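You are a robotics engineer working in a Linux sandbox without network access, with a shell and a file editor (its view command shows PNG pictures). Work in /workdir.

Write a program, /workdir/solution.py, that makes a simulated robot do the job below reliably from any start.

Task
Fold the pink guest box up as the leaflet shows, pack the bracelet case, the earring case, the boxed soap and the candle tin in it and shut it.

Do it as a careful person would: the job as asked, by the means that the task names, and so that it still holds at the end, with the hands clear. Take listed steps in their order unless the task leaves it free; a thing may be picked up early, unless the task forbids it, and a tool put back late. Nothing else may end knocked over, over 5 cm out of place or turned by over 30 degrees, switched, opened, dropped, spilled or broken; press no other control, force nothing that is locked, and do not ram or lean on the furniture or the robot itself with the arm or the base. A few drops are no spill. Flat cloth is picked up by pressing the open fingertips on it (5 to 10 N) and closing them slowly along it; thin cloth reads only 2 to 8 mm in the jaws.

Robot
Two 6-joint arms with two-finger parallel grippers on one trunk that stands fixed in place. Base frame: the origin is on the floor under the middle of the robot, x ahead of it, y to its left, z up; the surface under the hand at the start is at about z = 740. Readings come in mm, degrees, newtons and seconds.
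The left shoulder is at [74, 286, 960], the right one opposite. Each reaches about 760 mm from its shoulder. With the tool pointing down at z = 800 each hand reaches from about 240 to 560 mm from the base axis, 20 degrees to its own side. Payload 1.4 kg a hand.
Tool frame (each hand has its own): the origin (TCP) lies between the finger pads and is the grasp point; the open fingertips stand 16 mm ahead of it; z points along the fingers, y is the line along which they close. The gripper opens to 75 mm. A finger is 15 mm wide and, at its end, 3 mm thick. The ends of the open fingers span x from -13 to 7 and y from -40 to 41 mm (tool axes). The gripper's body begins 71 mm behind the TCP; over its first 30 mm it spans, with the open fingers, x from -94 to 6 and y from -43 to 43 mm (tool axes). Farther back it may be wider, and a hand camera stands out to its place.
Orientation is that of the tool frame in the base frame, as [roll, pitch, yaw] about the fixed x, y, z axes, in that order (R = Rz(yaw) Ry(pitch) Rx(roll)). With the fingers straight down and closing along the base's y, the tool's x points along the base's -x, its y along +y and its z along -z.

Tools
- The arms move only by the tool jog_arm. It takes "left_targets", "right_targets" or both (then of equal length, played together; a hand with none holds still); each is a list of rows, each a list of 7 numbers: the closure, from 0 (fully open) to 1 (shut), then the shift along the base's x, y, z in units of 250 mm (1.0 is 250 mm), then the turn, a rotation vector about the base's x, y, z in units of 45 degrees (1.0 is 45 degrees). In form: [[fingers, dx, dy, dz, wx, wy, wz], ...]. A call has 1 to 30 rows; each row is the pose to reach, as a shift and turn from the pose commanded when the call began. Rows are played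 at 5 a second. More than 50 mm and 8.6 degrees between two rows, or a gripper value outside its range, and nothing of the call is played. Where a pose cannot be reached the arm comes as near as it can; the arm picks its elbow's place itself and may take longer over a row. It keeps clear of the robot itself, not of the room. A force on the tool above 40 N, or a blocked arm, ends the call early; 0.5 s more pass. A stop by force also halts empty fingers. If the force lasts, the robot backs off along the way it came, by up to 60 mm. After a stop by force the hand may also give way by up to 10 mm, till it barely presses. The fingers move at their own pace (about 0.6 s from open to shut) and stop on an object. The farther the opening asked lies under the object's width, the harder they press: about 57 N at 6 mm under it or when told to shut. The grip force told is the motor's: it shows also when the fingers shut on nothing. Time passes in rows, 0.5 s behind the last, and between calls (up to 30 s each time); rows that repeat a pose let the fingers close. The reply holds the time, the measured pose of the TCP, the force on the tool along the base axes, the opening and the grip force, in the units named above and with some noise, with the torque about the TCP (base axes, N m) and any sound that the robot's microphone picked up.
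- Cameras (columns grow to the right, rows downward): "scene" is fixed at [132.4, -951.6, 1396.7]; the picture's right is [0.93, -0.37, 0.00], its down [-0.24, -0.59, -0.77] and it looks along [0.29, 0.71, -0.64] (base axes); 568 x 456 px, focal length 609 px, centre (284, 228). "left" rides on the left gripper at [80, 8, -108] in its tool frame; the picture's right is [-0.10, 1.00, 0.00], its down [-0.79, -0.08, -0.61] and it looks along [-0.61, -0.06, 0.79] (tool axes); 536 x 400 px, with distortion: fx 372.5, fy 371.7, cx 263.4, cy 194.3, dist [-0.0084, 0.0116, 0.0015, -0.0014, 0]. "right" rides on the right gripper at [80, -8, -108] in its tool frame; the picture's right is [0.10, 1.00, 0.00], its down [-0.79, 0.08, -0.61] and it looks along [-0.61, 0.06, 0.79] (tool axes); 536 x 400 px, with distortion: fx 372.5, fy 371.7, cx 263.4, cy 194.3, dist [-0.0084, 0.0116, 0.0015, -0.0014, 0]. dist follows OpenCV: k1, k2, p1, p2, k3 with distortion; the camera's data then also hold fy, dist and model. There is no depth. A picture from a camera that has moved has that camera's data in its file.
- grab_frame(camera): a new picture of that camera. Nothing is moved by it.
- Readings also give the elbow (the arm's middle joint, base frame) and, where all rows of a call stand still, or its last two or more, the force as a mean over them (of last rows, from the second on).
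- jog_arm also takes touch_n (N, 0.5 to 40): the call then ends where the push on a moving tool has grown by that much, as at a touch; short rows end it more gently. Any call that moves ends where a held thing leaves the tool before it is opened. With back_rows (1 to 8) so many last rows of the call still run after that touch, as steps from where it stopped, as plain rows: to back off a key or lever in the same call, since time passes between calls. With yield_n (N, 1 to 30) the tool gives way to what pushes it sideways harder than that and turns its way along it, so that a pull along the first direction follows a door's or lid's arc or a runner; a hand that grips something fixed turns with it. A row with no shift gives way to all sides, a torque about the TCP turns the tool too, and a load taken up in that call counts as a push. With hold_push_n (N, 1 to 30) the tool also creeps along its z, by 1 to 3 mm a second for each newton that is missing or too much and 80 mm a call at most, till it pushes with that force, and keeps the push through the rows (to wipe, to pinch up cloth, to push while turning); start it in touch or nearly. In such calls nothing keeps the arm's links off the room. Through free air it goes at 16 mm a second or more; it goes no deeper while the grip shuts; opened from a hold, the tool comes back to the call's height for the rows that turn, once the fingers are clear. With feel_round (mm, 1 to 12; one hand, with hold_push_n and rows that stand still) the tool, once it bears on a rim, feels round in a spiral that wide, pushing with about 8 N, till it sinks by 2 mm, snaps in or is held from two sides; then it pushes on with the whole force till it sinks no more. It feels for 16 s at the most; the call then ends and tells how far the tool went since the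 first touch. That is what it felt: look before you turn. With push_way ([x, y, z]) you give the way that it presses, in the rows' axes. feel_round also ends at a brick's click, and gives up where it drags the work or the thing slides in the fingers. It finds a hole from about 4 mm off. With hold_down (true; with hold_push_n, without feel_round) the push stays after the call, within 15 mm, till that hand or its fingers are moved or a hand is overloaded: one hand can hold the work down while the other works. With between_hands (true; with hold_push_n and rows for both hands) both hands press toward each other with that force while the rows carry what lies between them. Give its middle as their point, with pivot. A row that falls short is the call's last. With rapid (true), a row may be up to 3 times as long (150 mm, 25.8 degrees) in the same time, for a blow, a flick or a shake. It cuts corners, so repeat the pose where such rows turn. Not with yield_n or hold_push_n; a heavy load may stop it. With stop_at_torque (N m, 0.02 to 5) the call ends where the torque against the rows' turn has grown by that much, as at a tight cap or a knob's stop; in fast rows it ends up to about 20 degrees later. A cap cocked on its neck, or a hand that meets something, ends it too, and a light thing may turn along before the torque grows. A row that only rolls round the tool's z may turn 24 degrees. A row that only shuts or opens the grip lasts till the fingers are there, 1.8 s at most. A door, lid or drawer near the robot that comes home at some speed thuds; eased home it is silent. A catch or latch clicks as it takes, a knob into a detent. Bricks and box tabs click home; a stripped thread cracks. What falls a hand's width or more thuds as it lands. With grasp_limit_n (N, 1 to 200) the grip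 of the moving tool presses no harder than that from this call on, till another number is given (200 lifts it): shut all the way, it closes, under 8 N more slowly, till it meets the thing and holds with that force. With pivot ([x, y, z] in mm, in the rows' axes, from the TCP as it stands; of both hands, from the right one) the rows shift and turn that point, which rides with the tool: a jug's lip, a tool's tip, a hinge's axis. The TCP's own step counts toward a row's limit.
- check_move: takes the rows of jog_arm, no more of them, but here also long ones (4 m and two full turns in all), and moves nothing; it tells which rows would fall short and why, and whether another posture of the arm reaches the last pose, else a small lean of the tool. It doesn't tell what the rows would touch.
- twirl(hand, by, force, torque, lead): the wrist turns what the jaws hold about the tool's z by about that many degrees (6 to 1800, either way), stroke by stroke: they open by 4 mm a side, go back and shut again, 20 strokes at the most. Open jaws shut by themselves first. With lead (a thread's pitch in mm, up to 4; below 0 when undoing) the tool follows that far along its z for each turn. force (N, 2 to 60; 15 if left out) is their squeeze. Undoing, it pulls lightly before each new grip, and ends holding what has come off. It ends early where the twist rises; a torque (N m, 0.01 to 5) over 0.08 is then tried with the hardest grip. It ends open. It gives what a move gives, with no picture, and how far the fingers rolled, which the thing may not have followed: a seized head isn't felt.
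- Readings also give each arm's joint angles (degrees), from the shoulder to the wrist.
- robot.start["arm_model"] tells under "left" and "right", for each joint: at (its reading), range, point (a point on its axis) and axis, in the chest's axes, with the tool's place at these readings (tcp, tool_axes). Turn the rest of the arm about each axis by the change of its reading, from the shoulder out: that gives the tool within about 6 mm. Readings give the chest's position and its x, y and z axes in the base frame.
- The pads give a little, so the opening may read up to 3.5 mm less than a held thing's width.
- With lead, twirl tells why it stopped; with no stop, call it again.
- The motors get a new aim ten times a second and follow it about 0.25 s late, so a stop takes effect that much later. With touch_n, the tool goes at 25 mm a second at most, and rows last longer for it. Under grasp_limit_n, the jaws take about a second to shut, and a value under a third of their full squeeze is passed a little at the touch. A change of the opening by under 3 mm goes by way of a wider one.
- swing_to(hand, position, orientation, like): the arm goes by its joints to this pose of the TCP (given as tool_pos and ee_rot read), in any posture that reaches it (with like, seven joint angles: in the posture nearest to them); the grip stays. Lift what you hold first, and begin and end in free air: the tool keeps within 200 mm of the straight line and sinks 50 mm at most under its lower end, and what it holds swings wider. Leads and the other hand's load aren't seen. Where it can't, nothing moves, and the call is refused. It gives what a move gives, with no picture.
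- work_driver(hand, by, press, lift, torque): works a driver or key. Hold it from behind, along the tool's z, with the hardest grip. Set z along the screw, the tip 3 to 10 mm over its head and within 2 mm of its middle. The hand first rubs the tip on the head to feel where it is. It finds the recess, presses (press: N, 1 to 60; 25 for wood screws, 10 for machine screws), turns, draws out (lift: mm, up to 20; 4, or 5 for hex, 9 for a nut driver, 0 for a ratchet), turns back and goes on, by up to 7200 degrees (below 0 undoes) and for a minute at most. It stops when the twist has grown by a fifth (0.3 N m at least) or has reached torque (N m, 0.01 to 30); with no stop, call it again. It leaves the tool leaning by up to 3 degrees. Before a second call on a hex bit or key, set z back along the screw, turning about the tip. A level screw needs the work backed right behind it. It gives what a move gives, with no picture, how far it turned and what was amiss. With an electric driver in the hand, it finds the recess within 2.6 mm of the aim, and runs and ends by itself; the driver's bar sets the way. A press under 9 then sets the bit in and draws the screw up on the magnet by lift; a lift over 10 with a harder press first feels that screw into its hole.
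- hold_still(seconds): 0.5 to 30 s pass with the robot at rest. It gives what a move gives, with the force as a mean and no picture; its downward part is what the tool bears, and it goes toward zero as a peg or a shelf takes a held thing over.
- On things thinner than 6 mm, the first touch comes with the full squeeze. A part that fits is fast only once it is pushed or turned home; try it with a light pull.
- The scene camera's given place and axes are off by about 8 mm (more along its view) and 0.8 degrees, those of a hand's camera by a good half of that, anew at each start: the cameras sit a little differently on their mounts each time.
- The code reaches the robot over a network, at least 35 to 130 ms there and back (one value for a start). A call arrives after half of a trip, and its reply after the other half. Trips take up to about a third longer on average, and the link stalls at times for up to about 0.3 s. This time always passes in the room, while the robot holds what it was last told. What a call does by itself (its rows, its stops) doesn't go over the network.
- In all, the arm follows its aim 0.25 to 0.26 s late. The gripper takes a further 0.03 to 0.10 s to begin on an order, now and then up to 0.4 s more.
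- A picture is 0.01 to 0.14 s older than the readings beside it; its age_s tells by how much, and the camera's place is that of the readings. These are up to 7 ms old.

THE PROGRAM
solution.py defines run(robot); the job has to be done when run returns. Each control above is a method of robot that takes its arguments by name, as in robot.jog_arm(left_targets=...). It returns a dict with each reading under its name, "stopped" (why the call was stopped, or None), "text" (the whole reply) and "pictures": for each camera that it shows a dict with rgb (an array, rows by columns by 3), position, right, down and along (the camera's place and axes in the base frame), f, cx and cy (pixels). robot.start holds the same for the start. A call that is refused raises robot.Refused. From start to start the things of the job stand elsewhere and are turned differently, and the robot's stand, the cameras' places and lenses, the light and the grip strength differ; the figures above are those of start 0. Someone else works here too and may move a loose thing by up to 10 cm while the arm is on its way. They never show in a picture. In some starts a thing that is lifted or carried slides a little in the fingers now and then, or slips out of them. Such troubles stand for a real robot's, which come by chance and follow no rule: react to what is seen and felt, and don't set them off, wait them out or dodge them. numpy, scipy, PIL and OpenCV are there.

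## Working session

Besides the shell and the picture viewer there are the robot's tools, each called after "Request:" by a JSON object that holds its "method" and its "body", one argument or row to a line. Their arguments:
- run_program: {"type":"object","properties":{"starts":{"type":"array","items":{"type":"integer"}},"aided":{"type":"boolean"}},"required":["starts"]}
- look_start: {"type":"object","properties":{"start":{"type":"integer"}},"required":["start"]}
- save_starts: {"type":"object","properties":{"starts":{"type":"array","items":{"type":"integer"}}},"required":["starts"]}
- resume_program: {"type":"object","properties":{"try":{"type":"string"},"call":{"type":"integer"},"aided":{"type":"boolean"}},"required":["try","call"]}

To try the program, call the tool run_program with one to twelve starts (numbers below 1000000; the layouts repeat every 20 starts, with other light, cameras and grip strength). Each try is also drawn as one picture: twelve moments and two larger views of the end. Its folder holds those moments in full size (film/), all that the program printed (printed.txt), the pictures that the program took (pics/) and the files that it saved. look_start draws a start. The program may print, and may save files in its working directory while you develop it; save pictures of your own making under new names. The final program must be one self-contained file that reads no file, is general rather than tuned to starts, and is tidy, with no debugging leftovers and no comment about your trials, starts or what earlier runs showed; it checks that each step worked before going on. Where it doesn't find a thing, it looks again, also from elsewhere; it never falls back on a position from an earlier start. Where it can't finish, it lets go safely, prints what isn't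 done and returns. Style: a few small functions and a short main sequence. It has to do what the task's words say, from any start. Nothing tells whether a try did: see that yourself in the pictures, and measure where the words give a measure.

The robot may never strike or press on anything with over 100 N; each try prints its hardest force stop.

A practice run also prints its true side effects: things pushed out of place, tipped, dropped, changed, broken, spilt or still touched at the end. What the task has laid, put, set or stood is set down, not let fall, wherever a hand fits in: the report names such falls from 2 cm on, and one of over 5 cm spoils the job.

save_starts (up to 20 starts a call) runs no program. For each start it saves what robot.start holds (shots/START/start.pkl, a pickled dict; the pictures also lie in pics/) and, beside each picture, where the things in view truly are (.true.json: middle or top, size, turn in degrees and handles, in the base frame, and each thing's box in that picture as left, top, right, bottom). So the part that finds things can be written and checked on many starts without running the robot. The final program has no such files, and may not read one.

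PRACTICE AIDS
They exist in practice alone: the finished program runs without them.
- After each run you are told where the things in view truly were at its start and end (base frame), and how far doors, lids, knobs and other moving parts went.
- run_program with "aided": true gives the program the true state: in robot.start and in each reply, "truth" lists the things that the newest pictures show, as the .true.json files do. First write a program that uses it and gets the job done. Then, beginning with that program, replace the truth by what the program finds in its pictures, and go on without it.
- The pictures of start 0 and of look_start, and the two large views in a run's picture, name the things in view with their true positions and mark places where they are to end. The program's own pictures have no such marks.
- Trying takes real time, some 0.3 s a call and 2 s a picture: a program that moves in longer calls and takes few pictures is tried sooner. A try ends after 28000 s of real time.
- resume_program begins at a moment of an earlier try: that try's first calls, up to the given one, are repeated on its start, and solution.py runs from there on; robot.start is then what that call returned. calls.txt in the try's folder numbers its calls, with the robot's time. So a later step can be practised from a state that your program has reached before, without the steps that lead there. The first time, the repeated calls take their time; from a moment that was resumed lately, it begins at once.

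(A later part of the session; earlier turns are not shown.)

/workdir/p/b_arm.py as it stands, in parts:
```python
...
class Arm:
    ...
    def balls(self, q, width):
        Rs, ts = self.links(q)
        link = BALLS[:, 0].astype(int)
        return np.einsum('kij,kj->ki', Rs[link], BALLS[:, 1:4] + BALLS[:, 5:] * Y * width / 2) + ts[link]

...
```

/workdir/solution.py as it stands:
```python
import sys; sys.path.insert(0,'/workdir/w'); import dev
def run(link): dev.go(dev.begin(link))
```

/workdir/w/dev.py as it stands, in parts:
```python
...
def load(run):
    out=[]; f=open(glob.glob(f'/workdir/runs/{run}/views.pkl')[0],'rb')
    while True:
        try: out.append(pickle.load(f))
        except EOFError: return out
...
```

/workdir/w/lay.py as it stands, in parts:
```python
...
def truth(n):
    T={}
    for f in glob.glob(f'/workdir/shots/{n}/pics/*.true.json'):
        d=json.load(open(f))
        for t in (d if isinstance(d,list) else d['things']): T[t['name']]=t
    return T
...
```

```bash
cd /workdir; for s in 133; do echo == $s; cut -c1-200 runs/053_start$s/log.txt | grep -n -e KEPT -e RETRY -e FAILED -e '!' ; grep -A70 'KEPT raise_lid' runs/053_start$s/log.txt | cut -c1-170; done; for s in 124 126 127 137; do echo == $s;  cut -c1-200 runs/053_start$s/log.txt | grep -e KEPT -e RETRY -e FAILED -e '!' -e DONE; done
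```

```text
== 133
6:KEPT get_ready 59 71.0 cpu 18
11:KEPT find_items 91 151.4 cpu 70
31:KEPT fold_sides 163 333.3 cpu 109
43:KEPT fold_back_ears 186 399.3 cpu 115
74:KEPT fold_front_ears 254 535.5 cpu 128
78:   ! 267 ['heard: click, click']
81:KEPT fold_front 277 588.1 cpu 133
119:KEPT fold_wings_and_flap 404 858.3 cpu 166
124:KEPT raise_lid 416 893.0 cpu 170
189:RETRY Failed('the candle tin is not in its place') ['attempt', 'pack_all', 'pack']
228:RETRY Failed('the candle tin is not in its place') ['attempt', 'pack_all', 'pack']
267:RETRY Failed('the candle tin is not in its place') ['attempt', 'pack_all', 'pack']
306:FAILED packing the items Failed('the candle tin is not in its place') ['attempt', 'pack_all', 'pack']
308:KEPT failed 1112 1888.3 cpu 318
KEPT raise_lid 416 893.0 cpu 170
    fit bracelet [-59. 381.  10.] 0.67 0.87 err [3.4 1.4 2.1] 0 tilt 8/0
   home [1.3 2.1 0. ] [ 0.3 -0.2 -0.5]
423 at [ 2. 51.] -1  B=20 | l [-56. 382.   8.] off [ 2. -2.  2.] w 65 g 0 f [ 0. -0.  1.]
424 shut [ 2. 51.] -1   | l [-57. 382.   7.] off [ 0. -2.  1.] w 39 g 25 f [ 1. -0. -0.]
    fit bracelet [-4. 56. 85.] 0.54 0.45 err [-1.   3.6  0.7] 1 tilt 4/1
   seat [ 5.3  1.1 -3.6]
   home [1.4 2.  0. ] [ 0.1 -0.2 -2.9]
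429 down [ 2. 51.] -1   | l [ 6. 56.  8.] off [-2. -0.  1.] w 39 g 26 f [ 4. -3.  4.]
    fit bracelet [ 2. 56. 12.] 0.70 0.82 err [0.9 1.9 1.4] 1 tilt 6/0
    fit earring  [-147.  235.   10.] 0.75 1.13 err [0.3 0.8 0.1] 0 tilt 1/0
   home [ 1.4 -2.9  0. ] [-0.7  0.7  0.3]
439 at [ 2. 51.] -1   | l [-143.  232.    7.] off [2. 0. 2.] w 70 g 0 f [0. 0. 1.]
440 shut [ 2. 51.] -1   | l [-145.  233.    6.] off [-0.  1.  0.] w 45 g 31 f [ 1.  1. -0.]
    fit earring  [-36.   5.  83.] 0.48 0.62 err [-1.4  1.7 -1.5] 2 tilt 7/0
   seat [-0.3 -0.8 -2.5]
   home [0. 0. 0.] [ 0.1  0.6 -3.6]
444 down [ 2. 51.] -1   | l [-38.  10.   9.] off [-3.  6. -2.] w 45 g 31 f [ 1. -1.  5.]
    fit earring  [-37.   8.  13.] 0.72 1.12 err [ 1.1  1.3 -0.3] 0 tilt 0/0
    fit boxed so [ 91. 338.   9.] 0.71 1.22 err [1.  0.6 1.3] 1 tilt 1/0
   home [-1.1  0.5  0. ] [ 0.2  0.1 -2.8]
452 at [ 2. 51.] -1   | l [ 91. 338.   9.] off [ 1. -1.  5.] w 74 g 0 f [-0.  2.  1.]
453 shut [ 2. 51.] -1   | l [ 91. 338.   8.] off [ 1. -0.  3.] w 64 g 31 f [-2.  0.  0.]
    fit boxed so [  3. 103.  78.] 0.57 0.83 err [ 2.2  4.1 -0. ] -1 tilt 10/0
   seat [ 1.4  1.  -0.4]
   home [0. 0. 0.] [ 0.  -0.2 -2.2]
457 down [ 2. 51.] -1   | l [ -1. 103.  15.] off [-2.  3.  4.] w 64 g 31 f [-2.  0.  6.]
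    fit boxed so [ -1. 101.  11.] 0.61 1.22 err [ 0.7 -0.1  0.5] -1 tilt 6/0
    fit candle t [ 135. -435.   10.] 0.80 1.06 err [-0.3 -0.7 -0.4] -0 tilt 2/0
    fit candle t [ 134. -434.   10.] 0.83 1.11 err [-1.1  0.2 -0.5] -0 tilt 1/0
   home [3.4 2.2 0. ] [ 1.6 -0.1 -7.7]
472 at [ 2. 51.] -1   | r [ 131. -435.   34.] off [-6. -4. 29.] w 74 g 0 f [-2.  0.  8.]
    confirm candle t [ 135. -435.   13.] 0.62 0.60 err [ 0.4 -1.1  2.9] -0 tilt 1/0
    fit candle t [ 135. -433.   10.] 0.82 1.12 err [-0.4  0.9 -0.3] 0 tilt 0/0
   home [4.7 6.9 0. ] [ 1.4  1.1 -7.9]
490 at [ 2. 51.] -1   | r [ 132. -435.   35.] off [-7. -9. 30.] w 74 g 0 f [-1. -1.  9.]
    confirm candle t [ 135. -435.   13.] 0.59 0.55 err [ 0.1 -1.5  3.1] 0 tilt 2/0
    fit candle t [ 135. -433.   10.] 0.82 1.12 err [-0.   1.  -0.1] -0 tilt 1/0
   home [3.2 3.  0. ] [ 1.1  0.7 -7.7]
508 at [ 2. 51.] -1   | r [ 133. -434.   37.] off [-5. -4. 32.] w 74 g 0 f [-7.  1.  8.]
    confirm candle t [ 136. -435.   12.] 0.62 0.61 err [ 1.1 -1.3  1.9] 0 tilt 1/0
    fit candle t [ 135. -433.   10.] 0.83 1.12 err [ 0.4  1.  -0. ] 0 tilt 0/0
   home [7.6 6.  0. ] [ 2.8  0.9 -7.8]
526 at [ 2. 51.] -1   | r [ 131. -434.   35.] off [-12.  -7.  30.] w 74 g 0 f [ 1. -2. 10.]
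    confirm candle t [ 135. -435.   13.] 0.65 0.59 err [ 0.4 -1.2  3.2] -0 tilt 1/0
    fit candle t [ 135. -433.   10.] 0.82 1.12 err [-0.   0.8  0.2] -0 tilt 1/0
   home [1.1 4.6 0. ] [ 0.4  0.6 -4.5]
543 at [ 2. 51.] -1   | r [ 132. -434.   29.] off [-4. -6. 23.] w 75 g 0 f [-4.  0.  7.]
    confirm candle t [ 135. -435.   13.] 0.60 0.60 err [ 0.1 -1.4  2.9] -0 tilt 1/0
    fit candle t [ 135. -433.   10.] 0.82 1.12 err [-0.4  0.9 -0.4] 0 tilt 1/0
   home [3.6 2.4 0. ] [ 1.  -1.  -2.9]
561 at [ 2. 51.] -1   | r [ 133. -433.   31.] off [-5. -2. 26.] w 74 g 0 f [-0. -0.  8.]
    confirm candle t [ 135. -435.   14.] 0.63 0.54 err [-0.3 -1.3  3.7] 0 tilt 2/0
    fit candle t [ 135. -433.   10.] 0.82 1.11 err [-0.4  1.2 -0.4] -0 tilt 1/0
   home [0. 0. 0.] [-0.4  0.6 -5.9]
576 at [ 2. 51.] -1   | r [ 132. -435.   30.] off [-2. -2. 24.] w 74 g 0 f [-4.  2.  6.]
    confirm candle t [ 137. -435.   12.] 0.63 0.64 err [ 2.4 -1.5  2. ] -0 tilt 1/0
    fit candle t [ 135. -433.    9.] 0.83 1.12 err [-0.2  1.5 -0.6] 0 tilt 0/0
   home [3.4 2.8 0. ] [ 1.  -0.6 -2.5]
594 at [ 2. 51.] -1   | r [ 133. -433.   30.] off [-5. -3. 25.] w 75 g 0 f [-4.  1.  7.]
    confirm candle t [ 136. -435.   13.] 0.64 0.61 err [ 0.8 -1.4  2.8] -0 tilt 1/0
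    fit candle t [ 136. -433.   10.] 0.81 1.12 err [ 0.7  1.1 -0.2] 0 tilt 0/0
   home [ 7.1 16.1  0. ] [  1.8   3.7 -16.6]
612 at [ 2. 51.] -1   | r [ 134. -437.   46.] off [ -9. -20.  41.] w 75 g 0 f [ 2. -4. 12.]
    confirm candle t [ 137. -436.   11.] 0.61 0.65 err [ 2.3 -2.2  0.7] 0 tilt 1/0
RETRY Failed('the candle tin is not in its place') ['attempt', 'pack_all', 'pack']
623 retry [ 2. 51.] -1   
632 see [-0. 49.] -0.5 q0.61 err [-2.3 -1.6] 0.5 
    fit candle t [ 134. -432.    9.] 0.83 1.12 err [-0.6  1.6 -1.1] 0 tilt 0/0
   home [0.9 0.4 0. ] [-0.5 -0.  -0.5]
639 at [ 2. 51.] -1   | r [ 134. -434.   24.] off [-2. -2. 20.] w 74 g 0 f [-2.  1.  6.]
== 124
KEPT get_ready 59 69.0 cpu 16
KEPT find_items 91 143.1 cpu 59
   ! 116 ["left hand out of reach, approached as far as the arm can: row 29 (row 29: the arm would meet the robot's body; short by 6.0 mm and 1.0 degrees)"]
RETRY HeldUp('the left arm fell short') ['attempt', 'fold_sides', 'fold_up', 'sweep', 'move', 'play']
   ! 138 ["left hand out of reach, approached as far as the arm can: row 29 (row 29: the arm would meet the robot's body; short by 7.0 mm and 1.0 degrees)"]
RETRY HeldUp('the left arm fell short') ['attempt', 'fold_sides', 'fold_up', 'sweep', 'move', 'play']
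RETRY NoRoom('the hands have no room') ['attempt', 'fold_sides', 'fold_up', 'sweep', 'choose']
KEPT fold_sides 270 548.3 cpu 159
KEPT fold_back_ears 295 611.6 cpu 166
KEPT fold_front_ears 347 731.3 cpu 183
   ! 360 ['heard: click, click']
KEPT fold_front 370 788.0 cpu 188
   ! 386 ["right hand out of reach, approached as far as the arm can: row 6 (row 6: the arm would meet the robot's body; short by 14.0 mm and 8.0 degrees)"]
   ! 390 ["right hand out of reach, approached as far as the arm can: row 2 (row 2: the arm would meet the robot's body; short by 4.0 mm and 7.0 degrees)"]
KEPT fold_wings_and_flap 495 1073.6 cpu 232
KEPT raise_lid 507 1108.3 cpu 236
KEPT pack_all 579 1229.3 cpu 245
KEPT shut_lid 603 1288.1 cpu 253
DONE
== 126
KEPT get_ready 59 72.8 cpu 18
KEPT find_items 91 152.2 cpu 68
KEPT fold_sides 176 352.6 cpu 104
KEPT fold_back_ears 199 412.6 cpu 109
KEPT fold_front_ears 260 541.6 cpu 124
   ! 277 ['heard: click, click']
KEPT fold_front 287 604.4 cpu 129
KEPT fold_wings_and_flap 398 840.1 cpu 157
KEPT raise_lid 410 875.6 cpu 162
KEPT pack_all 463 967.4 cpu 169
KEPT shut_lid 487 1024.9 cpu 176
DONE
== 127
KEPT get_ready 59 76.3 cpu 19
KEPT find_items 91 157.1 cpu 69
KEPT fold_sides 165 341.1 cpu 103
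KEPT fold_back_ears 189 404.8 cpu 110
   ! 193 ['stopped in row 3 (left hand): the force on the tool passed its limit at 45 N (the readings are from after the stop); the commanded pose is now the measured one']
   ! 205 ['stopped in row 3 (left hand): the force on the tool passed its limit at 63 N (the readings are from after the stop); the commanded pose is now the measured one']
KEPT fold_front_ears 243 518.6 cpu 123
   ! 260 ['heard: click, click']
KEPT fold_front 270 580.9 cpu 128
KEPT fold_wings_and_flap 363 794.8 cpu 155
KEPT raise_lid 375 828.6 cpu 159
KEPT pack_all 432 921.1 cpu 165
KEPT shut_lid 468 1016.0 cpu 178
DONE
== 137
KEPT get_ready 59 72.8 cpu 17
KEPT find_items 91 148.9 cpu 63
   ! 146 ['stopped in row 3 (left hand): the force on the tool passed its limit at 40 N (the readings are from after the stop); the commanded pose is now the measured one']
KEPT fold_sides 166 336.9 cpu 99
KEPT fold_back_ears 189 401.2 cpu 106
KEPT fold_front_ears 244 520.4 cpu 118
   ! 257 ['heard: click, click']
KEPT fold_front 267 574.9 cpu 122
KEPT fold_wings_and_flap 370 812.1 cpu 150
KEPT raise_lid 382 846.5 cpu 154
KEPT pack_all 452 970.5 cpu 164
KEPT shut_lid 476 1033.1 cpu 173
DONE
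```

View /workdir/runs/053_start132/film.png

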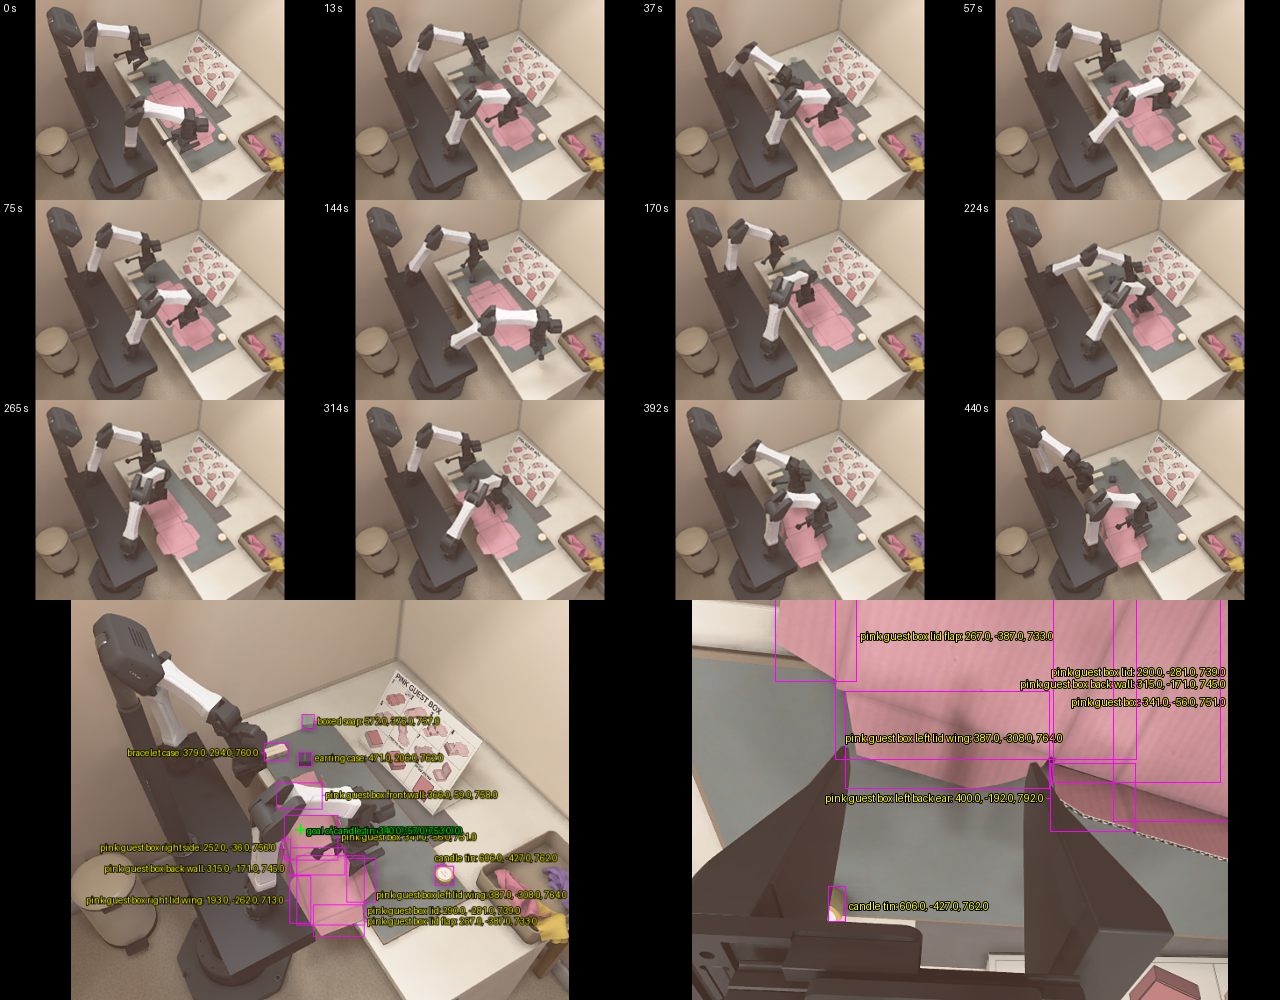

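```bash
cd /workdir; ls w/ runs/053_start121 | head -120; sed -n 40,48p runs/053_start121/calls.txt | cut -c1-400; sed -n 112,120p runs/053_start123/calls.txt | cut -c1-300; cat w/feas.py | head -40
```

```text
runs/053_start121:
calls.txt
film
film.png
log.txt
pics
printed.txt
solution.py
state_failed.pkl
views.pkl

w/:
C.pkl
__pycache__
a.png
b.png
balls.pkl
cal.py
dev.py
dry.py
ed.py
feas.py
fold.py
geo.py
kin.py
kin0.py
l.sh
last.sh
lay.py
lib.py
lib0.py
mont.py
p_045
p_046
rect.py
show.py
t1.py
t10.py
t11.py
t12.py
t13.py
t2.py
t20.py
t21.py
t22.py
t23.py
t24.py
t25.py
t3.py
t30.py
t31.py
t32.py
t33.py
t34.py
t4.py
t5.py
t6.py
t7.py
t8.py
t9.py
tb.py
tc.py
ti.py
tr.py
vis0.py
40 47.0 s grab_frame
41 49.0 s jog_arm
42 49.0 s grab_frame
43 51.2 s jog_arm
44 53.1 s jog_arm
45 53.9 s swing_to
46 55.5 s jog_arm
47 56.2 s swing_to
48 57.4 s jog_arm
112 191.4 s grab_frame
113 195.1 s jog_arm
114 199.2 s jog_arm
115 202.1 s jog_arm
116 203.9 s jog_arm
117 210.3 s jog_arm
118 212.0 s jog_arm
119 213.7 s jog_arm
120 215.4 s jog_arm
import sys,os; os.makedirs('/tmp/runs',exist_ok=True); os.chdir('/tmp/runs'); sys.path.insert(0,'/workdir/w')
from dev import *
import dev
class Lk:
    start=pickle.load(open('/workdir/shots/17/start.pkl','rb'))
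def bot(x,y,leaf=500,**bend):
    """box at base (x,y); leaflet as if the blank began at base x=leaf"""
    r=Robot(Lk)
    for a in (r.left,r.right):
        a.base=np.eye(3),vec(leaf,y,752); a.aim=Aim(vec(np.clip(x-60,290,380)-leaf,-250*a.sign,130),down()); a.q=a.solve(a.aim)[1]
    r.box.at=vec(x-leaf,0,0); r.box.bend.update({k.replace('_',' '):v for k,v in bend.items()}); return r
last=[0]
def nt(*a): last[0]=a[-1]
dev.note=nt
def room(r,plans,things=None,holds=None,**k):
    try: r.choose(plans,things,holds,**k)
    except Failed: pass
    return max(last[0],-99)
UP={k:90 for k in PANELS if 'side' in k or k[-3:]=='ear' or k in('front','ridge','inner')}
SIDES={'far side':90,'near side':90}
def table(title,fs,xs=range(280,501,20),ys=(45,0,-50,-100,-150,-195),**bend):
    print(title,list(xs))
    for y in ys: print(f'{y:5d}',' | '.join(' '.join(f'{f(bot(x,y,**bend)):3.0f}' for x in xs) for f in fs),flush=True)
def flick(name,al,arm,top=33): return lambda r:room(r,[(getattr(r,arm),flick_aims(r.box,name,-a*getattr(r,arm).sign,f,top)) for a,f in product(al,(90,-90))],r.things(PANELS))
def sweep(name,al,arm,sp,top): return lambda r:room(r,[(getattr(r,arm),sweep_aims(r.box,name,-a*getattr(r,arm).sign,f,top)) for a,f in product(al,(90,-90))],r.things(PANELS),holds_at(r.box,sp))
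def ear(name,arm,sp,top): return lambda r:room(r,[(getattr(r,arm),ear_aims(r.box,name,f,fi,top)) for fi,f in product(range(0,70,8),(90,-90))],None,holds_at(r.box,sp))
if __name__=='__main__':
  if sys.argv[1]=='0':
    for name in ('far side','near side'):
        table(name+' flick R|L',[flick(name,(66,75,50),a) for a in('right','left')])
        table(name+' sweep R|L',[sweep(name,(66,75,50),a,[(0,82),(30,82),(0,110)],155) for a in('right','left')],**{name:20})
  if sys.argv[1]=='1':
    xs=range(340,461,20)
    table('back ears far|near',[ear(n+' back ear','right',[(0,82),(0,110)],158) for n in('far','near')],xs,**SIDES)
    table('front ears far|near',[ear(n+' front ear','left',[(-15,55),(-15,120)],140) for n in('far','near')],xs,**SIDES)
    table('inner flick|roll',[flick('inner',(-8,8),'left',42),lambda r:room(r,[(r.left,roll_aims(r.box,x,f)) for x,f in product((-15,10),(0,180))],r.things(PANELS),holds_at(r.box,[(-15,55),(-15,40),(-15,70)]))],xs,**SIDES,inner=10)
    sp=[(0,-50),(0,-25),(0,0)]
    for name in ('far wing','near wing','flap'):
        table(name+' flick|sweep',[flick(name,(0,20,-20),'right'),sweep(name,(0,20,-20),'right',sp,160 if 'w' in name else 115)],xs,**UP,**{name:12})
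    table('raise',[lambda r:room(r,[(r.right,raise_aims(r.box,f,l)) for l,f in product((15,8),(1,-1))],None,holds_at(r.box,[(0,20),(0,50)]))],xs,**UP,flap=70,far_wing=90,near_wing=90)
```

View /workdir/runs/053_start133/film.png

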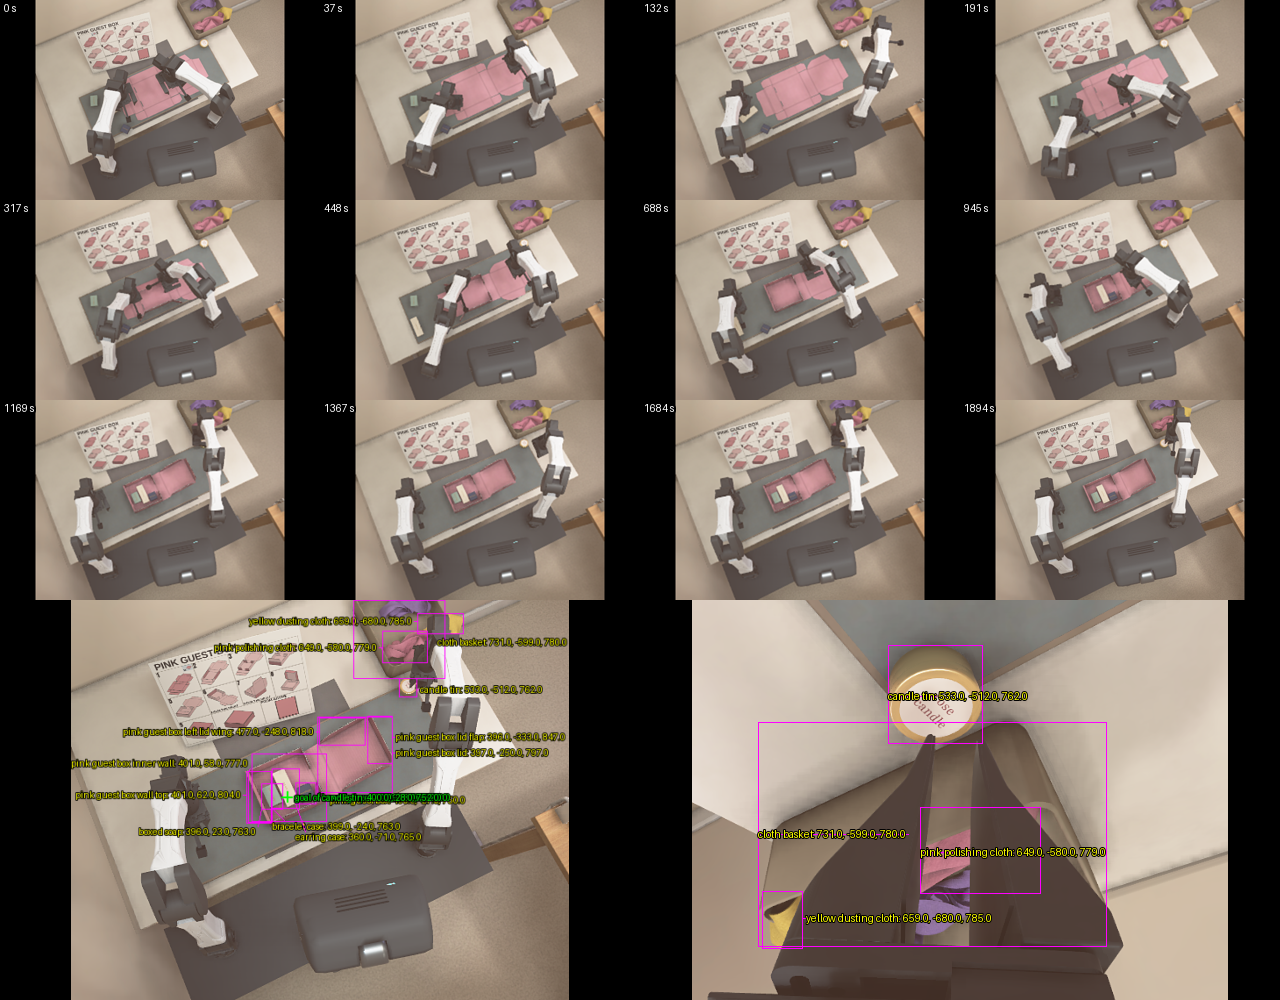

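```bash
cd /workdir; cat w/lay.py; python3 - <<'E'
import sys,json,glob; sys.path.insert(0,'w')
import lay, numpy as np
for n in range(20):
    T=lay.truth(n); c=np.array(T['pink guest box']['centre'])
    s=f"{n} yaw {T['pink guest box']['yaw']:.0f} "
    for k,t in T.items():
        if not k.startswith('pink guest') and 'cloth' != k[-5:] and k not in('bracelet case','earring case','boxed soap'):
            s+=f" | {k[:10]} {(np.array(t['centre'])-c).round().astype(int)} {t.get('yaw',0):.0f}"+(f" {t.get('size')}" if n in(0,13) else '')
    print(s)
E
```

```text
import json,glob,numpy as np,cv2,sys
sys.path.insert(0,'/workdir/w')
exec(open('/workdir/p/a_geom.py').read())
def truth(n):
    T={}
    for f in glob.glob(f'/workdir/shots/{n}/pics/*.true.json'):
        d=json.load(open(f))
        for t in (d if isinstance(d,list) else d['things']): T[t['name']]=t
    return T
if __name__=='__main__':
    W=np.full((4*270,5*400,3),255,np.uint8); names=set()
    for n in range(20):
        T=truth(n); names|=set(T); b=T['pink guest box']; c=np.array(b['centre']); yaw=b['yaw']%360-180; R=turn(Z*yaw)
        px=lambda P:np.int32([[(n%5)*400+190-p[1]*.3,(n//5)*270+215-(p[0]-0)*.3] for p in P])
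        for k,(_,_,_,o) in PANELS.items(): cv2.fillPoly(W,[px(o@R.T+c)],(200,170,255))
        s=f'{n:2d} ({c[0]:.0f},{c[1]:.0f},{yaw:.0f}) '
        for k,col in (('packing board',(90,90,90)),('bracelet case',(0,160,200)),('earring case',(120,0,80)),('boxed soap',(0,160,0)),('candle tin',(0,0,255))):
            if k not in T: s+=f'{k[:4]} ?            '; continue
            t=T[k]; o=np.array([[a*t['size'][0]/2,e*t['size'][1]/2,0] for a,e in((1,1),(1,-1),(-1,-1),(-1,1))])@turn(Z*t['yaw']).T+t['centre']
            cv2.polylines(W,[px(o)],True,col,1); d=(np.array(t['centre'])-c)@R
            if k[0]!='p': s+=f"{k[:4]} {d[0]:4.0f},{d[1]:4.0f},{t['foot_top_z'][1]-752:2.0f} t{t['tilt']:<2} "
        for y in(300,-300): cv2.circle(W,tuple(px([[60,y]])[0]),3,(0,0,0),-1)
        cv2.putText(W,str(n),((n%5)*400+5,(n//5)*270+20),0,.6,(0,0,0)); print(s)
    cv2.imwrite('/workdir/w/a.png',W); print([n for n in names if 'pink' not in n])
0 yaw 179  | candle tin [   0 -427   12] 136 [54.0, 54.0, 26.0] | packing bo [  0 -22  -6] -91 [880.0, 310.0, 9.0]
1 yaw 180  | candle tin [ -59 -411   12] 160 | packing bo [  0 -22  -6] -90
2 yaw 173  | candle tin [ -33 -520    8] -76 | ultrasonic [-475 -720  104] -90
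3 yaw -180  | candle tin [ -42 -441   12] -97 | packing bo [  0 -22  -6] -90
4 yaw 180  | candle tin [  68 -436   12] 50 | packing bo [  0 -22  -6] -90
5 yaw -179  | candle tin [ -29 -478    9] 70 | packing bo [  0 -22  -6] -89
6 yaw 179  | candle tin [ -34 -403   12] -20 | packing bo [  0 -22  -6] -91
7 yaw -179  | candle tin [ 134 -382   12] -60 | packing bo [  0 -22  -6] -89
8 yaw -179  | candle tin [ 157 -355   12] -2 | packing bo [  1 -21  -6] -89
9 yaw 180  | candle tin [ -49 -428   12] -11 | packing bo [  0 -22  -6] -90
10 yaw 178  | candle tin [  48 -405   12] -177 | packing bo [  0 -22  -6] -92
11 yaw -179  | candle tin [  27 -444   12] 144 | packing bo [  1 -21  -6] -89
12 yaw 179  | candle tin [ 113 -370   12] -88 | packing bo [  0 -21  -6] -91
13 yaw 180  | candle tin [ 135 -434   12] 7 [54.0, 54.0, 26.0] | packing bo [  0 -22  -6] -90 [880.0, 310.0, 9.0]
14 yaw -179  | candle tin [ 128 -445   12] -162 | packing bo [  0 -21  -6] -89
15 yaw 179  | candle tin [ 124 -434   12] 11 | packing bo [  0 -22  -6] -91
16 yaw -179  | candle tin [  -9 -500    3] 104 | packing bo [  0 -22  -6] -89
17 yaw 180  | candle tin [  18 -529    3] 57 | packing bo [  0 -22  -6] -90
18 yaw 178  | candle tin [  47 -560    3] 141 | packing bo [ -1 -22  -6] -92
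19 yaw 180  | candle tin [  13 -432   12] -143 | packing bo [  0 -22  -6] -90
```

```bash
cd /workdir; grep -l check_move w/*.py runs/*/solution.py | head; python3 - <<'E'
import pickle
b=pickle.load(open('/workdir/w/balls.pkl','rb')); print(type(b), len(b)); print(b if len(str(b))<1500 else str(b)[:1500])
E
ls runs | awk -F_ '{print $1}' | uniq | tr '\n' ' '; du -sh runs; df -h /workdir | tail -1
```

```text
runs/002_start0/solution.py
runs/006_start17/solution.py
<class 'tuple'> 2
([(6, np.float64(6.0), np.float64(4.0), np.float64(13.0), np.float64(-1.0), 1), (6, np.float64(-5.0), np.float64(17.0), np.float64(-13.0), np.float64(0.0), 1), (6, np.float64(2.0), np.float64(17.0), np.float64(-45.0), np.float64(2.0), 1), (6, np.float64(-24.0), np.float64(14.0), np.float64(-34.0), np.float64(0.0), 1), (6, np.float64(-69.0), np.float64(15.0), np.float64(-47.0), np.float64(4.0), 1), (6, np.float64(-23.0), np.float64(21.0), np.float64(-67.0), np.float64(-1.0), 1), (6, np.float64(1.0), np.float64(32.0), np.float64(-76.0), np.float64(3.0), 2), (6, np.float64(-83.0), np.float64(35.0), np.float64(-83.0), np.float64(5.0), 2), (6, np.float64(-40.0), np.float64(37.0), np.float64(-86.0), np.float64(4.0), 2), (6, np.float64(-39.0), np.float64(-2.0), np.float64(-137.0), np.float64(22.0), 0), (6, np.float64(-46.0), np.float64(-8.0), np.float64(-152.0), np.float64(29.0), 0), (6, np.float64(90.0), np.float64(-5.0), np.float64(-118.0), np.float64(1.0), 0), (6, np.float64(35.0), np.float64(-7.0), np.float64(-111.0), np.float64(5.0), 0), (4, np.float64(-60.0), np.float64(-7.0), np.float64(-1.0), np.float64(34.0), 0), (4, np.float64(-1.0), np.float64(-4.0), np.float64(-9.0), np.float64(31.0), 0), (3, np.float64(10.0), np.float64(-4.0), np.float64(11.0), np.float64(43.0), 0), (2, np.float64(-60.0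), np.float64(0.0), np.float64(200.0), np.float64(32.0), 0), (2, np.float64(-51.0), np.float64(-2.0), np.float64(144.0), np.float64(35.0), 0), (2, np.float64(-58.0), np.float64(-3.0), np.
002 003 004 005 006 007 008 009 010 011 012 013 014 015 016 017 018 019 020 021 022 023 024 025 026 027 028 029 030 031 032 033 034 035 036 037 038 039 040 041 042 043 044 045 046 047 048 049 050 051 052 053 1.6G	runs
/dev/vda        252G  3.0G   79G   4% /
```

```bash
cd /workdir; python3 - <<'E'
import sys,glob,pickle,os; os.makedirs('/tmp/x',exist_ok=True); os.chdir('/tmp/x'); sys.path.insert(0,'/workdir/w')
from dev import *
for d in sorted(glob.glob('/workdir/runs/04[56]_*')+glob.glob('/workdir/runs/053_*')):
    fs=sorted(glob.glob(d+'/state_*.pkl'),key=os.path.getmtime)
    if not fs: continue
    n,m,b,items,tb,arms=pickle.load(open(fs[-1],'rb'))
    s=d[-12:]
    for k,t in m.items():
        if 'basket' in k or 'leaflet' in k or 'cloth' in k and 0 or 'board' in k:
            s+=f" | {k[-7:]} {tb[0].T@(vec(*t['centre'])-tb[1])} {t['yaw']:.0f} {t['size'] if '133' in d else ''}"
    print(s)
print([k for k in m if 'pink g' not in k])
E
grep -v '^#' runs/006_start17/solution.py | head -40; ls runs/006_start17 runs/002_start0
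```

```text
s/045_start0 | g board [ -0.6 -22.   -8. ] -91  | leaflet [326.9 -51.6 121. ] -96 
/045_start11 | g board [  0.6 -21.   -8. ] -89  | leaflet [341.8 -14.6 121. ] -102 
/045_start17 | g board [  0. -22.  -8.] -90  |  basket [ 325. -522.   28.] -90  | leaflet [321. -28. 121.] -103 
/045_start19 | g board [  0. -22.  -8.] -90 
s/045_start2 | g board [ -6.6 -58.3  -8. ] -90 
s/045_start8 | g board [ -0.3 -22.   -8. ] -89  | leaflet [303.6 -35.  121. ] -86  |  basket [ 320.  -525.3   28. ] -90 
046_start100 | g board [  0.4 -22.   -8. ] -91 
046_start102 | g board [ -6.6 -58.3  -8. ] -90  |  basket [ 383.8 -515.3   28. ] -90 
046_start105 | g board [ -0.2 -22.   -8. ] -89 
046_start108 | g board [ -0.3 -22.   -8. ] -89  | leaflet [303.6 -35.  121. ] -86  |  basket [ 320.  -525.3   28. ] -90 
046_start110 | g board [  0.6 -22.   -8. ] -92  |  basket [ 349.9 -600.    28. ] -90  | leaflet [336.9 -31.2 121. ] -94 
046_start111 | g board [  0.6 -21.   -8. ] -89 
046_start115 | g board [  0.5 -22.   -8. ] -91 
046_start119 | g board [  0. -22.  -8.] -90  | leaflet [305. -31. 121.] -86 
053_start121 | g board [  0. -22.  -8.] -90 
053_start123 | g board [  0. -22.  -8.] -90  | leaflet [298. -74. 121.] -98 
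053_start124 | g board [  0.1 -22.   -8. ] -90  | leaflet [330.9  17.  121. ] -96  |  basket [ 344.1 -508.9   28. ] -90 
053_start126 | g board [  0.5 -22.   -8. ] -91 
053_start127 | g board [ -0.2 -22.   -8. ] -89  |  basket [ 330.7 -523.4   28. ] -90 
053_start132 | g board [  0.3 -21.   -8. ] -91 
053_start133 | g board [  0. -22.  -8.] -90 [880.0, 310.0, 9.0] | leaflet [322.  57. 121.] -99 [420.0, 193.0, 265.0] |  basket [ 333. -521.   28.] -92 [240.0, 290.0, 80.0]
053_start137 | g board [  0. -22.  -8.] -90  | leaflet [321. -28. 121.] -103  |  basket [ 325. -522.   28.] -90 
['bracelet case', 'candle tin', 'packing board', 'boxed soap', 'guest box leaflet', 'earring case', 'pink polishing cloth', 'yellow dusting cloth', 'cloth basket', 'purple display cloth']
import sys; sys.path.insert(0,'/workdir/w')
from lib import *
def run(robot):
    C=pickle.load(open('/workdir/w/C.pkl','rb')); b=Bot(robot,{h:C['003_start17',h] for h in SIGN}); rng=np.random.default_rng(0); out=[]
    def probe(h,q1):
        q0=b.qc[h]; Q=[q0+(q1-q0)*t for t in np.linspace(0,1,31)[1:]]; p0,R0=b.cmd[h]
        rows=[[b.g[h],*((fk(h,q)[0]-p0)/250).tolist(),*(rv(fk(h,q)[1]@R0.T)/(np.pi/4)).tolist()] for q in Q]
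        try: r=robot.check_move(**{h+'_targets':rows})
        except robot.Refused as e: say('refused',e); return
        out.append(dict(h=h,Q=Q,qc=dict(b.qc),g=dict(b.g),text=r['text']))
    def rand(h,c,d):
        while True:
            p=np.array(c)+rng.uniform(-1,1,3)*d
            az=np.degrees(np.arctan2(p[1]+300*SIGN[h],p[0]-60))
            R=lean(rng.uniform(-180,180),rng.uniform(0,55),az+rng.uniform(-115,115))
            q,e=ik(h,p,R)
            if e<.1 and (q>LO+3).all() and (q<HI-3).all() and q[2]>15: return q
    b.play({'left':b.swing('left',[0,450,200],DOWN,1),'right':b.swing('right',[60,-150,130],lean(30,10,30),1)})
    for i in range(150): probe('right',rand('right',[190,-150,790],[70,220,30]))
    for k in range(12):
        q=rand('left',[420,-30,830],[60,60,15]); p,R=b.cal['left'].tool(q)
        b.to('right',[60,-330,130],lean(0,10,0),k%2); b.to('left',p,R,(k//2)%2,pt=np.zeros(3))
        if 'out of reach' in b.last['text']: b.sync('left')
        for i in range(35): probe('right',rand('right',fk('left',q)[0],[100,70,50]))
    pickle.dump(out,open('probe.pkl','wb'))
runs/002_start0:
calls.txt
film.png
printed.txt
solution.py

runs/006_start17:
calls.txt
film.png
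log.txt
printed.txt
probe.pkl
solution.py
```

```bash
cd /workdir; sed -n '/KEPT fold_back_ears/,/KEPT fold_front_ears/p' runs/053_start127/log.txt | cut -c1-150; sed -n '/KEPT raise_lid/,$p' runs/053_start137/log.txt | cut -c1-150 | grep -v -e home -e seat;  sed -n '/KEPT pack_all/,$p' runs/053_start127/log.txt | cut -c1-150
```

```text
KEPT fold_back_ears 189 404.8 cpu 110
192 edge [-66.  36.] -3   | l [-66. 209.  -4.] off [ 1.  6. -3.] w 61 g 8 f [-3.  2. 17.]
   ! 193 ['stopped in row 3 (left hand): the force on the tool passed its limit at 45 N (the readings are from after the stop); the commanded pose is 
201 see [-63.  32.] -2.8 q0.63 err [ 1.3 -0.1] -0.2 I=10/9
204 edge [-65.  34.] -3  T=4 I=4 | l [-65. 203.  -4.] off [-2.  3. -3.] w 65 g 10 f [ 5. -1. 15.]
   ! 205 ['stopped in row 3 (left hand): the force on the tool passed its limit at 63 N (the readings are from after the stop); the commanded pose is 
213 see [-62.  26.] -4.4 q0.77 err [0.4 0.5] 0.2 I=17/16
bring [372.5 -97.8] [ 5.5 11.8  0. ] 4
220 see [-56.  40.] -1.2 q0.74 err [-0.9  0.6] -0.6 Sf=89/89 Sn=91/90
225 see [-56.  39.] -0.9 q0.82 err [-0.2 -0.6] -0.3 Sf=91/89 Sn=90/90 Eff=-30/-30 Efn=-32/-33
   ear 36 -121
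229 at [-56.  40.] -1  Ebn=90 T=7 I=8 | l [ 58. 161.  36.] off [-0. -1.  2.] w 45 g 0 f [ 6. -5.  0.]
230 pinch [-56.  40.] -1   | l [ 55. 162.  31.] off [ 1.  0. -3.] w 3 g 24 f [ 4. -3.  0.]
231 top [-56.  40.] -1  Eff=150 | l [11. 90. 32.] off [-0.  1. -2.] w 3 g 24 f [11. -8. -0.]
   ear 29 65
235 at [-56.  40.] -1   | l [-164.  167.   36.] off [3. 2. 2.] w 46 g 0 f [ 2. -3. -0.]
   closing 19 0.3
237 pinch [-56.  40.] -1  Efn=24 | l [-124.  167.   35.] off [-0.  0.  1.] w 2 g 51 f [-4.  5.  2.]
238 top [-56.  40.] -1  Efn=150 Eff=86 | l [-119.   92.   35.] off [2. 1. 1.] w 2 g 24 f [-0. -1. -1.]
KEPT fold_front_ears 243 518.6 cpu 123
KEPT raise_lid 382 846.5 cpu 154
    fit bracelet [130. 365.  10.] 0.68 0.93 err [-0.2 -2.9  2.1] -0 tilt 9/0
386 at [39.  5.] 1   | l [131. 365.   9.] off [ 1. -0.  4.] w 63 g 0 f [0. 0. 1.]
387 shut [39.  5.] 1   | l [130. 365.   7.] off [-0. -0.  1.] w 39 g 28 f [-0. -0.  0.]
    fit bracelet [44.  7. 80.] 0.59 0.94 err [ 1.1  1.7 -0.5] -0 tilt 3/0
392 down [39.  5.] 1   | l [35.  8. 10.] off [-1.  3. -1.] w 39 g 28 f [-5.  4.  3.]
    fit bracelet [37.  8. 13.] 0.77 0.75 err [-1.6  0.7  1.7] -0 tilt 1/0
    fit earring  [-70. 467.   0.] 0.77 1.23 err [ 0.2  2.2 -0.9] -0 tilt 1/0
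400 at [39.  5.] 1   | l [-68. 467.  -4.] off [ 1. -0.  1.] w 70 g 0 f [-0.  1.  1.]
401 shut [39.  5.] 1   | l [-69. 467.  -5.] off [ 1. -0. -0.] w 45 g 29 f [1. 1. 1.]
    fit earring  [  5. -47.  84.] 0.53 0.65 err [ 0.4 -1.4 -0.8] -1 tilt 7/5
405 down [39.  5.] 1   | l [  2. -41.  11.] off [-3.  4. -0.] w 45 g 29 f [-6.  7.  4.]
    fit earring  [  3. -42.  12.] 0.67 1.23 err [ 0.6 -0.1 -1.2] 0 tilt 1/0
room left 2.01
    fit boxed so [-139.  208.    8.] 0.79 1.23 err [-0.8  0.2  0.4] -1 tilt 4/0
412 at [39.  5.] 1   | l [-138.  208.    5.] off [ 0. -0.  1.] w 75 g 0 f [ 1. -1.  2.]
413 shut [39.  5.] 1   | l [-139.  208.    4.] off [-0. -0.  0.] w 64 g 28 f [ 0. -1.  1.]
    fit boxed so [  0. 243.  59.] 0.66 0.81 err [ 0.1 -0.5 -0.9] 0 tilt 3/1
420 down [39.  5.] 1   | l [ -3. 238.   4.] off [-3.  3. -0.] w 64 g 29 f [-4.  2.  8.]
    fit boxed so [ -3. 240.   8.] 0.72 1.23 err [-0.1  1.4 -0.2] 1 tilt 5/0
    fit boxed so [ -3. 240.   8.] 0.72 1.22 err [0.1 0.5 0.1] 0 tilt 0/0
428 at [39.  5.] 1   | l [ -3. 239.   5.] off [1. 1. 1.] w 73 g 0 f [0. 1. 1.]
429 shut [39.  5.] 1   | l [ -3. 239.   5.] off [1. 1. 1.] w 65 g 29 f [0. 0. 2.]
    fit boxed so [42. 56. 83.] 0.46 0.73 err [ 3.9  1.9 -0.3] 2 tilt 6/0
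434 down [39.  5.] 1   | l [38. 54.  8.] off [-3.  4.  0.] w 65 g 29 f [ 2. -2.  6.]
    fit boxed so [39. 53. 11.] 0.70 1.22 err [0.1 0.  0.4] -0 tilt 2/0
    fit candle t [  19. -530.    1.] 0.81 1.12 err [ 1.3 -0.6  0.4] -0 tilt 1/0
443 at [39.  5.] 1   | r [  20. -530.    0.] off [ 0. -2.  4.] w 75 g 0 f [ 0. -0.  0.]
444 shut [39.  5.] 1   | r [  20. -530.   -1.] off [ 0. -2.  2.] w 52 g 28 f [ 1. -1.  1.]
    fit candle t [ 73. -47.  87.] 0.76 0.82 err [ 2.1  2.7 -3.1] -0 tilt 1/0
449 down [39.  5.] 1   | r [ 70. -50.   6.] off [-4. -0. -4.] w 52 g 28 f [-6. -3.  4.]
    fit candle t [ 70. -50.  10.] 0.78 1.12 err [ 1.2  2.4 -3.5] -0 tilt 0/0
KEPT pack_all 452 970.5 cpu 164
456 see [38.  7.] 0.9 q0.72 err [-1.1  1.5] -0.1 B=25/25 L=-2/-1
461 up [39.  5.] 1  B=79 L=6 | r [  42. -103.  108.] off [2. 0. 3.] w 0 g 32 f [ 5. -2. -1.]
462 over [39.  5.] 1  B=90 L=61 | r [ 37. -22.  88.] off [-1. -8. -6.] w 0 g 31 f [-3. -4.  2.]
463 guide [39.  5.] 1  P=91 | l [36. 83. 63.] off [-0. -1. -2.] w 0 g 0 f [-5.  4. -1.]
464 tuck [39.  7.] 1  L=84 P=104 | r [ 38. -10.  58.] off [ -0. -13. -13.] w 0 g 32 f [-4. -4. 10.]
466 lid [39.  7.] 1  L=92 P=89 | r [ 36. -10.  47.] off [ -2. -15.  -8.] w 0 g 32 f [ 0. -3. 15.]
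467 shut [39.  7.] 1   | l [35. 84. 47.] off [-2.  9. -9.] w 0 g 0 f [ 5. -1. 13.]
475 see [43.  8.] 0.8 q0.77 err [4.4 1.3] -0.2 B=85/88 L=96/94
KEPT shut_lid 476 1033.1 cpu 173
DONE
KEPT pack_all 432 921.1 cpu 165
436 see [-15.  86.] 0.6 q0.82 err [ 0.9 -1.8] -0.8 B=18/18 L=-0/-2
room right 6.78
441 up [-17.  88.] 0 1 L=-5 | r [-98.  -3. 158.] off [ -1. -11.   4.] w 3 g 10 f [-5. -7. -1.]
443 rest [-17.  88.] 0  L=-1 | r [ -96. -104.  122.] off [-0.  0. -1.] w 29 g 0 f [ 2.  0. -0.]
448 see [-17.  91.] 0.3 q0.82 err [0.3 3.2] -0.1 B=31/32 L=0/-1
453 up [-17.  88.] 0  B=78 L=4 | r [-15. -25. 114.] off [ 1. -0.  8.] w 0 g 0 f [-1. -1.  2.]
454 over [-18. 114.] 0  B=90 L=46 | r [-17.  64.  90.] off [-0. -7. -4.] w 0 g 0 f [-2. -3.  1.]
455 guide [-15. 102.] 0  T=87 I=92 L=49 P=87 | l [-19. 169.  62.] off [-2.  1. -3.] w 0 g 32 f [-6.  6. -1.]
456 tuck [-15. 103.] 0  L=71 P=114 | r [-17.  73.  69.] off [ -0. -15.  -2.] w 0 g 0 f [ 0. -7. 14.]
458 lid [-15. 103.] 0  L=92 P=89 | r [-19.  76.  47.] off [ -2. -14.  -8.] w 0 g 0 f [ 1. -4. 15.]
459 shut [-15. 103.] 0   | l [-18. 166.  45.] off [ -1.   7. -11.] w 0 g 32 f [ 4. -2. 10.]
467 see [-14. 103.] 0.2 q0.59 err [ 0.7 -0.1] -0.2 B=85/88 L=161/94
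KEPT shut_lid 468 1016.0 cpu 178
DONE
```

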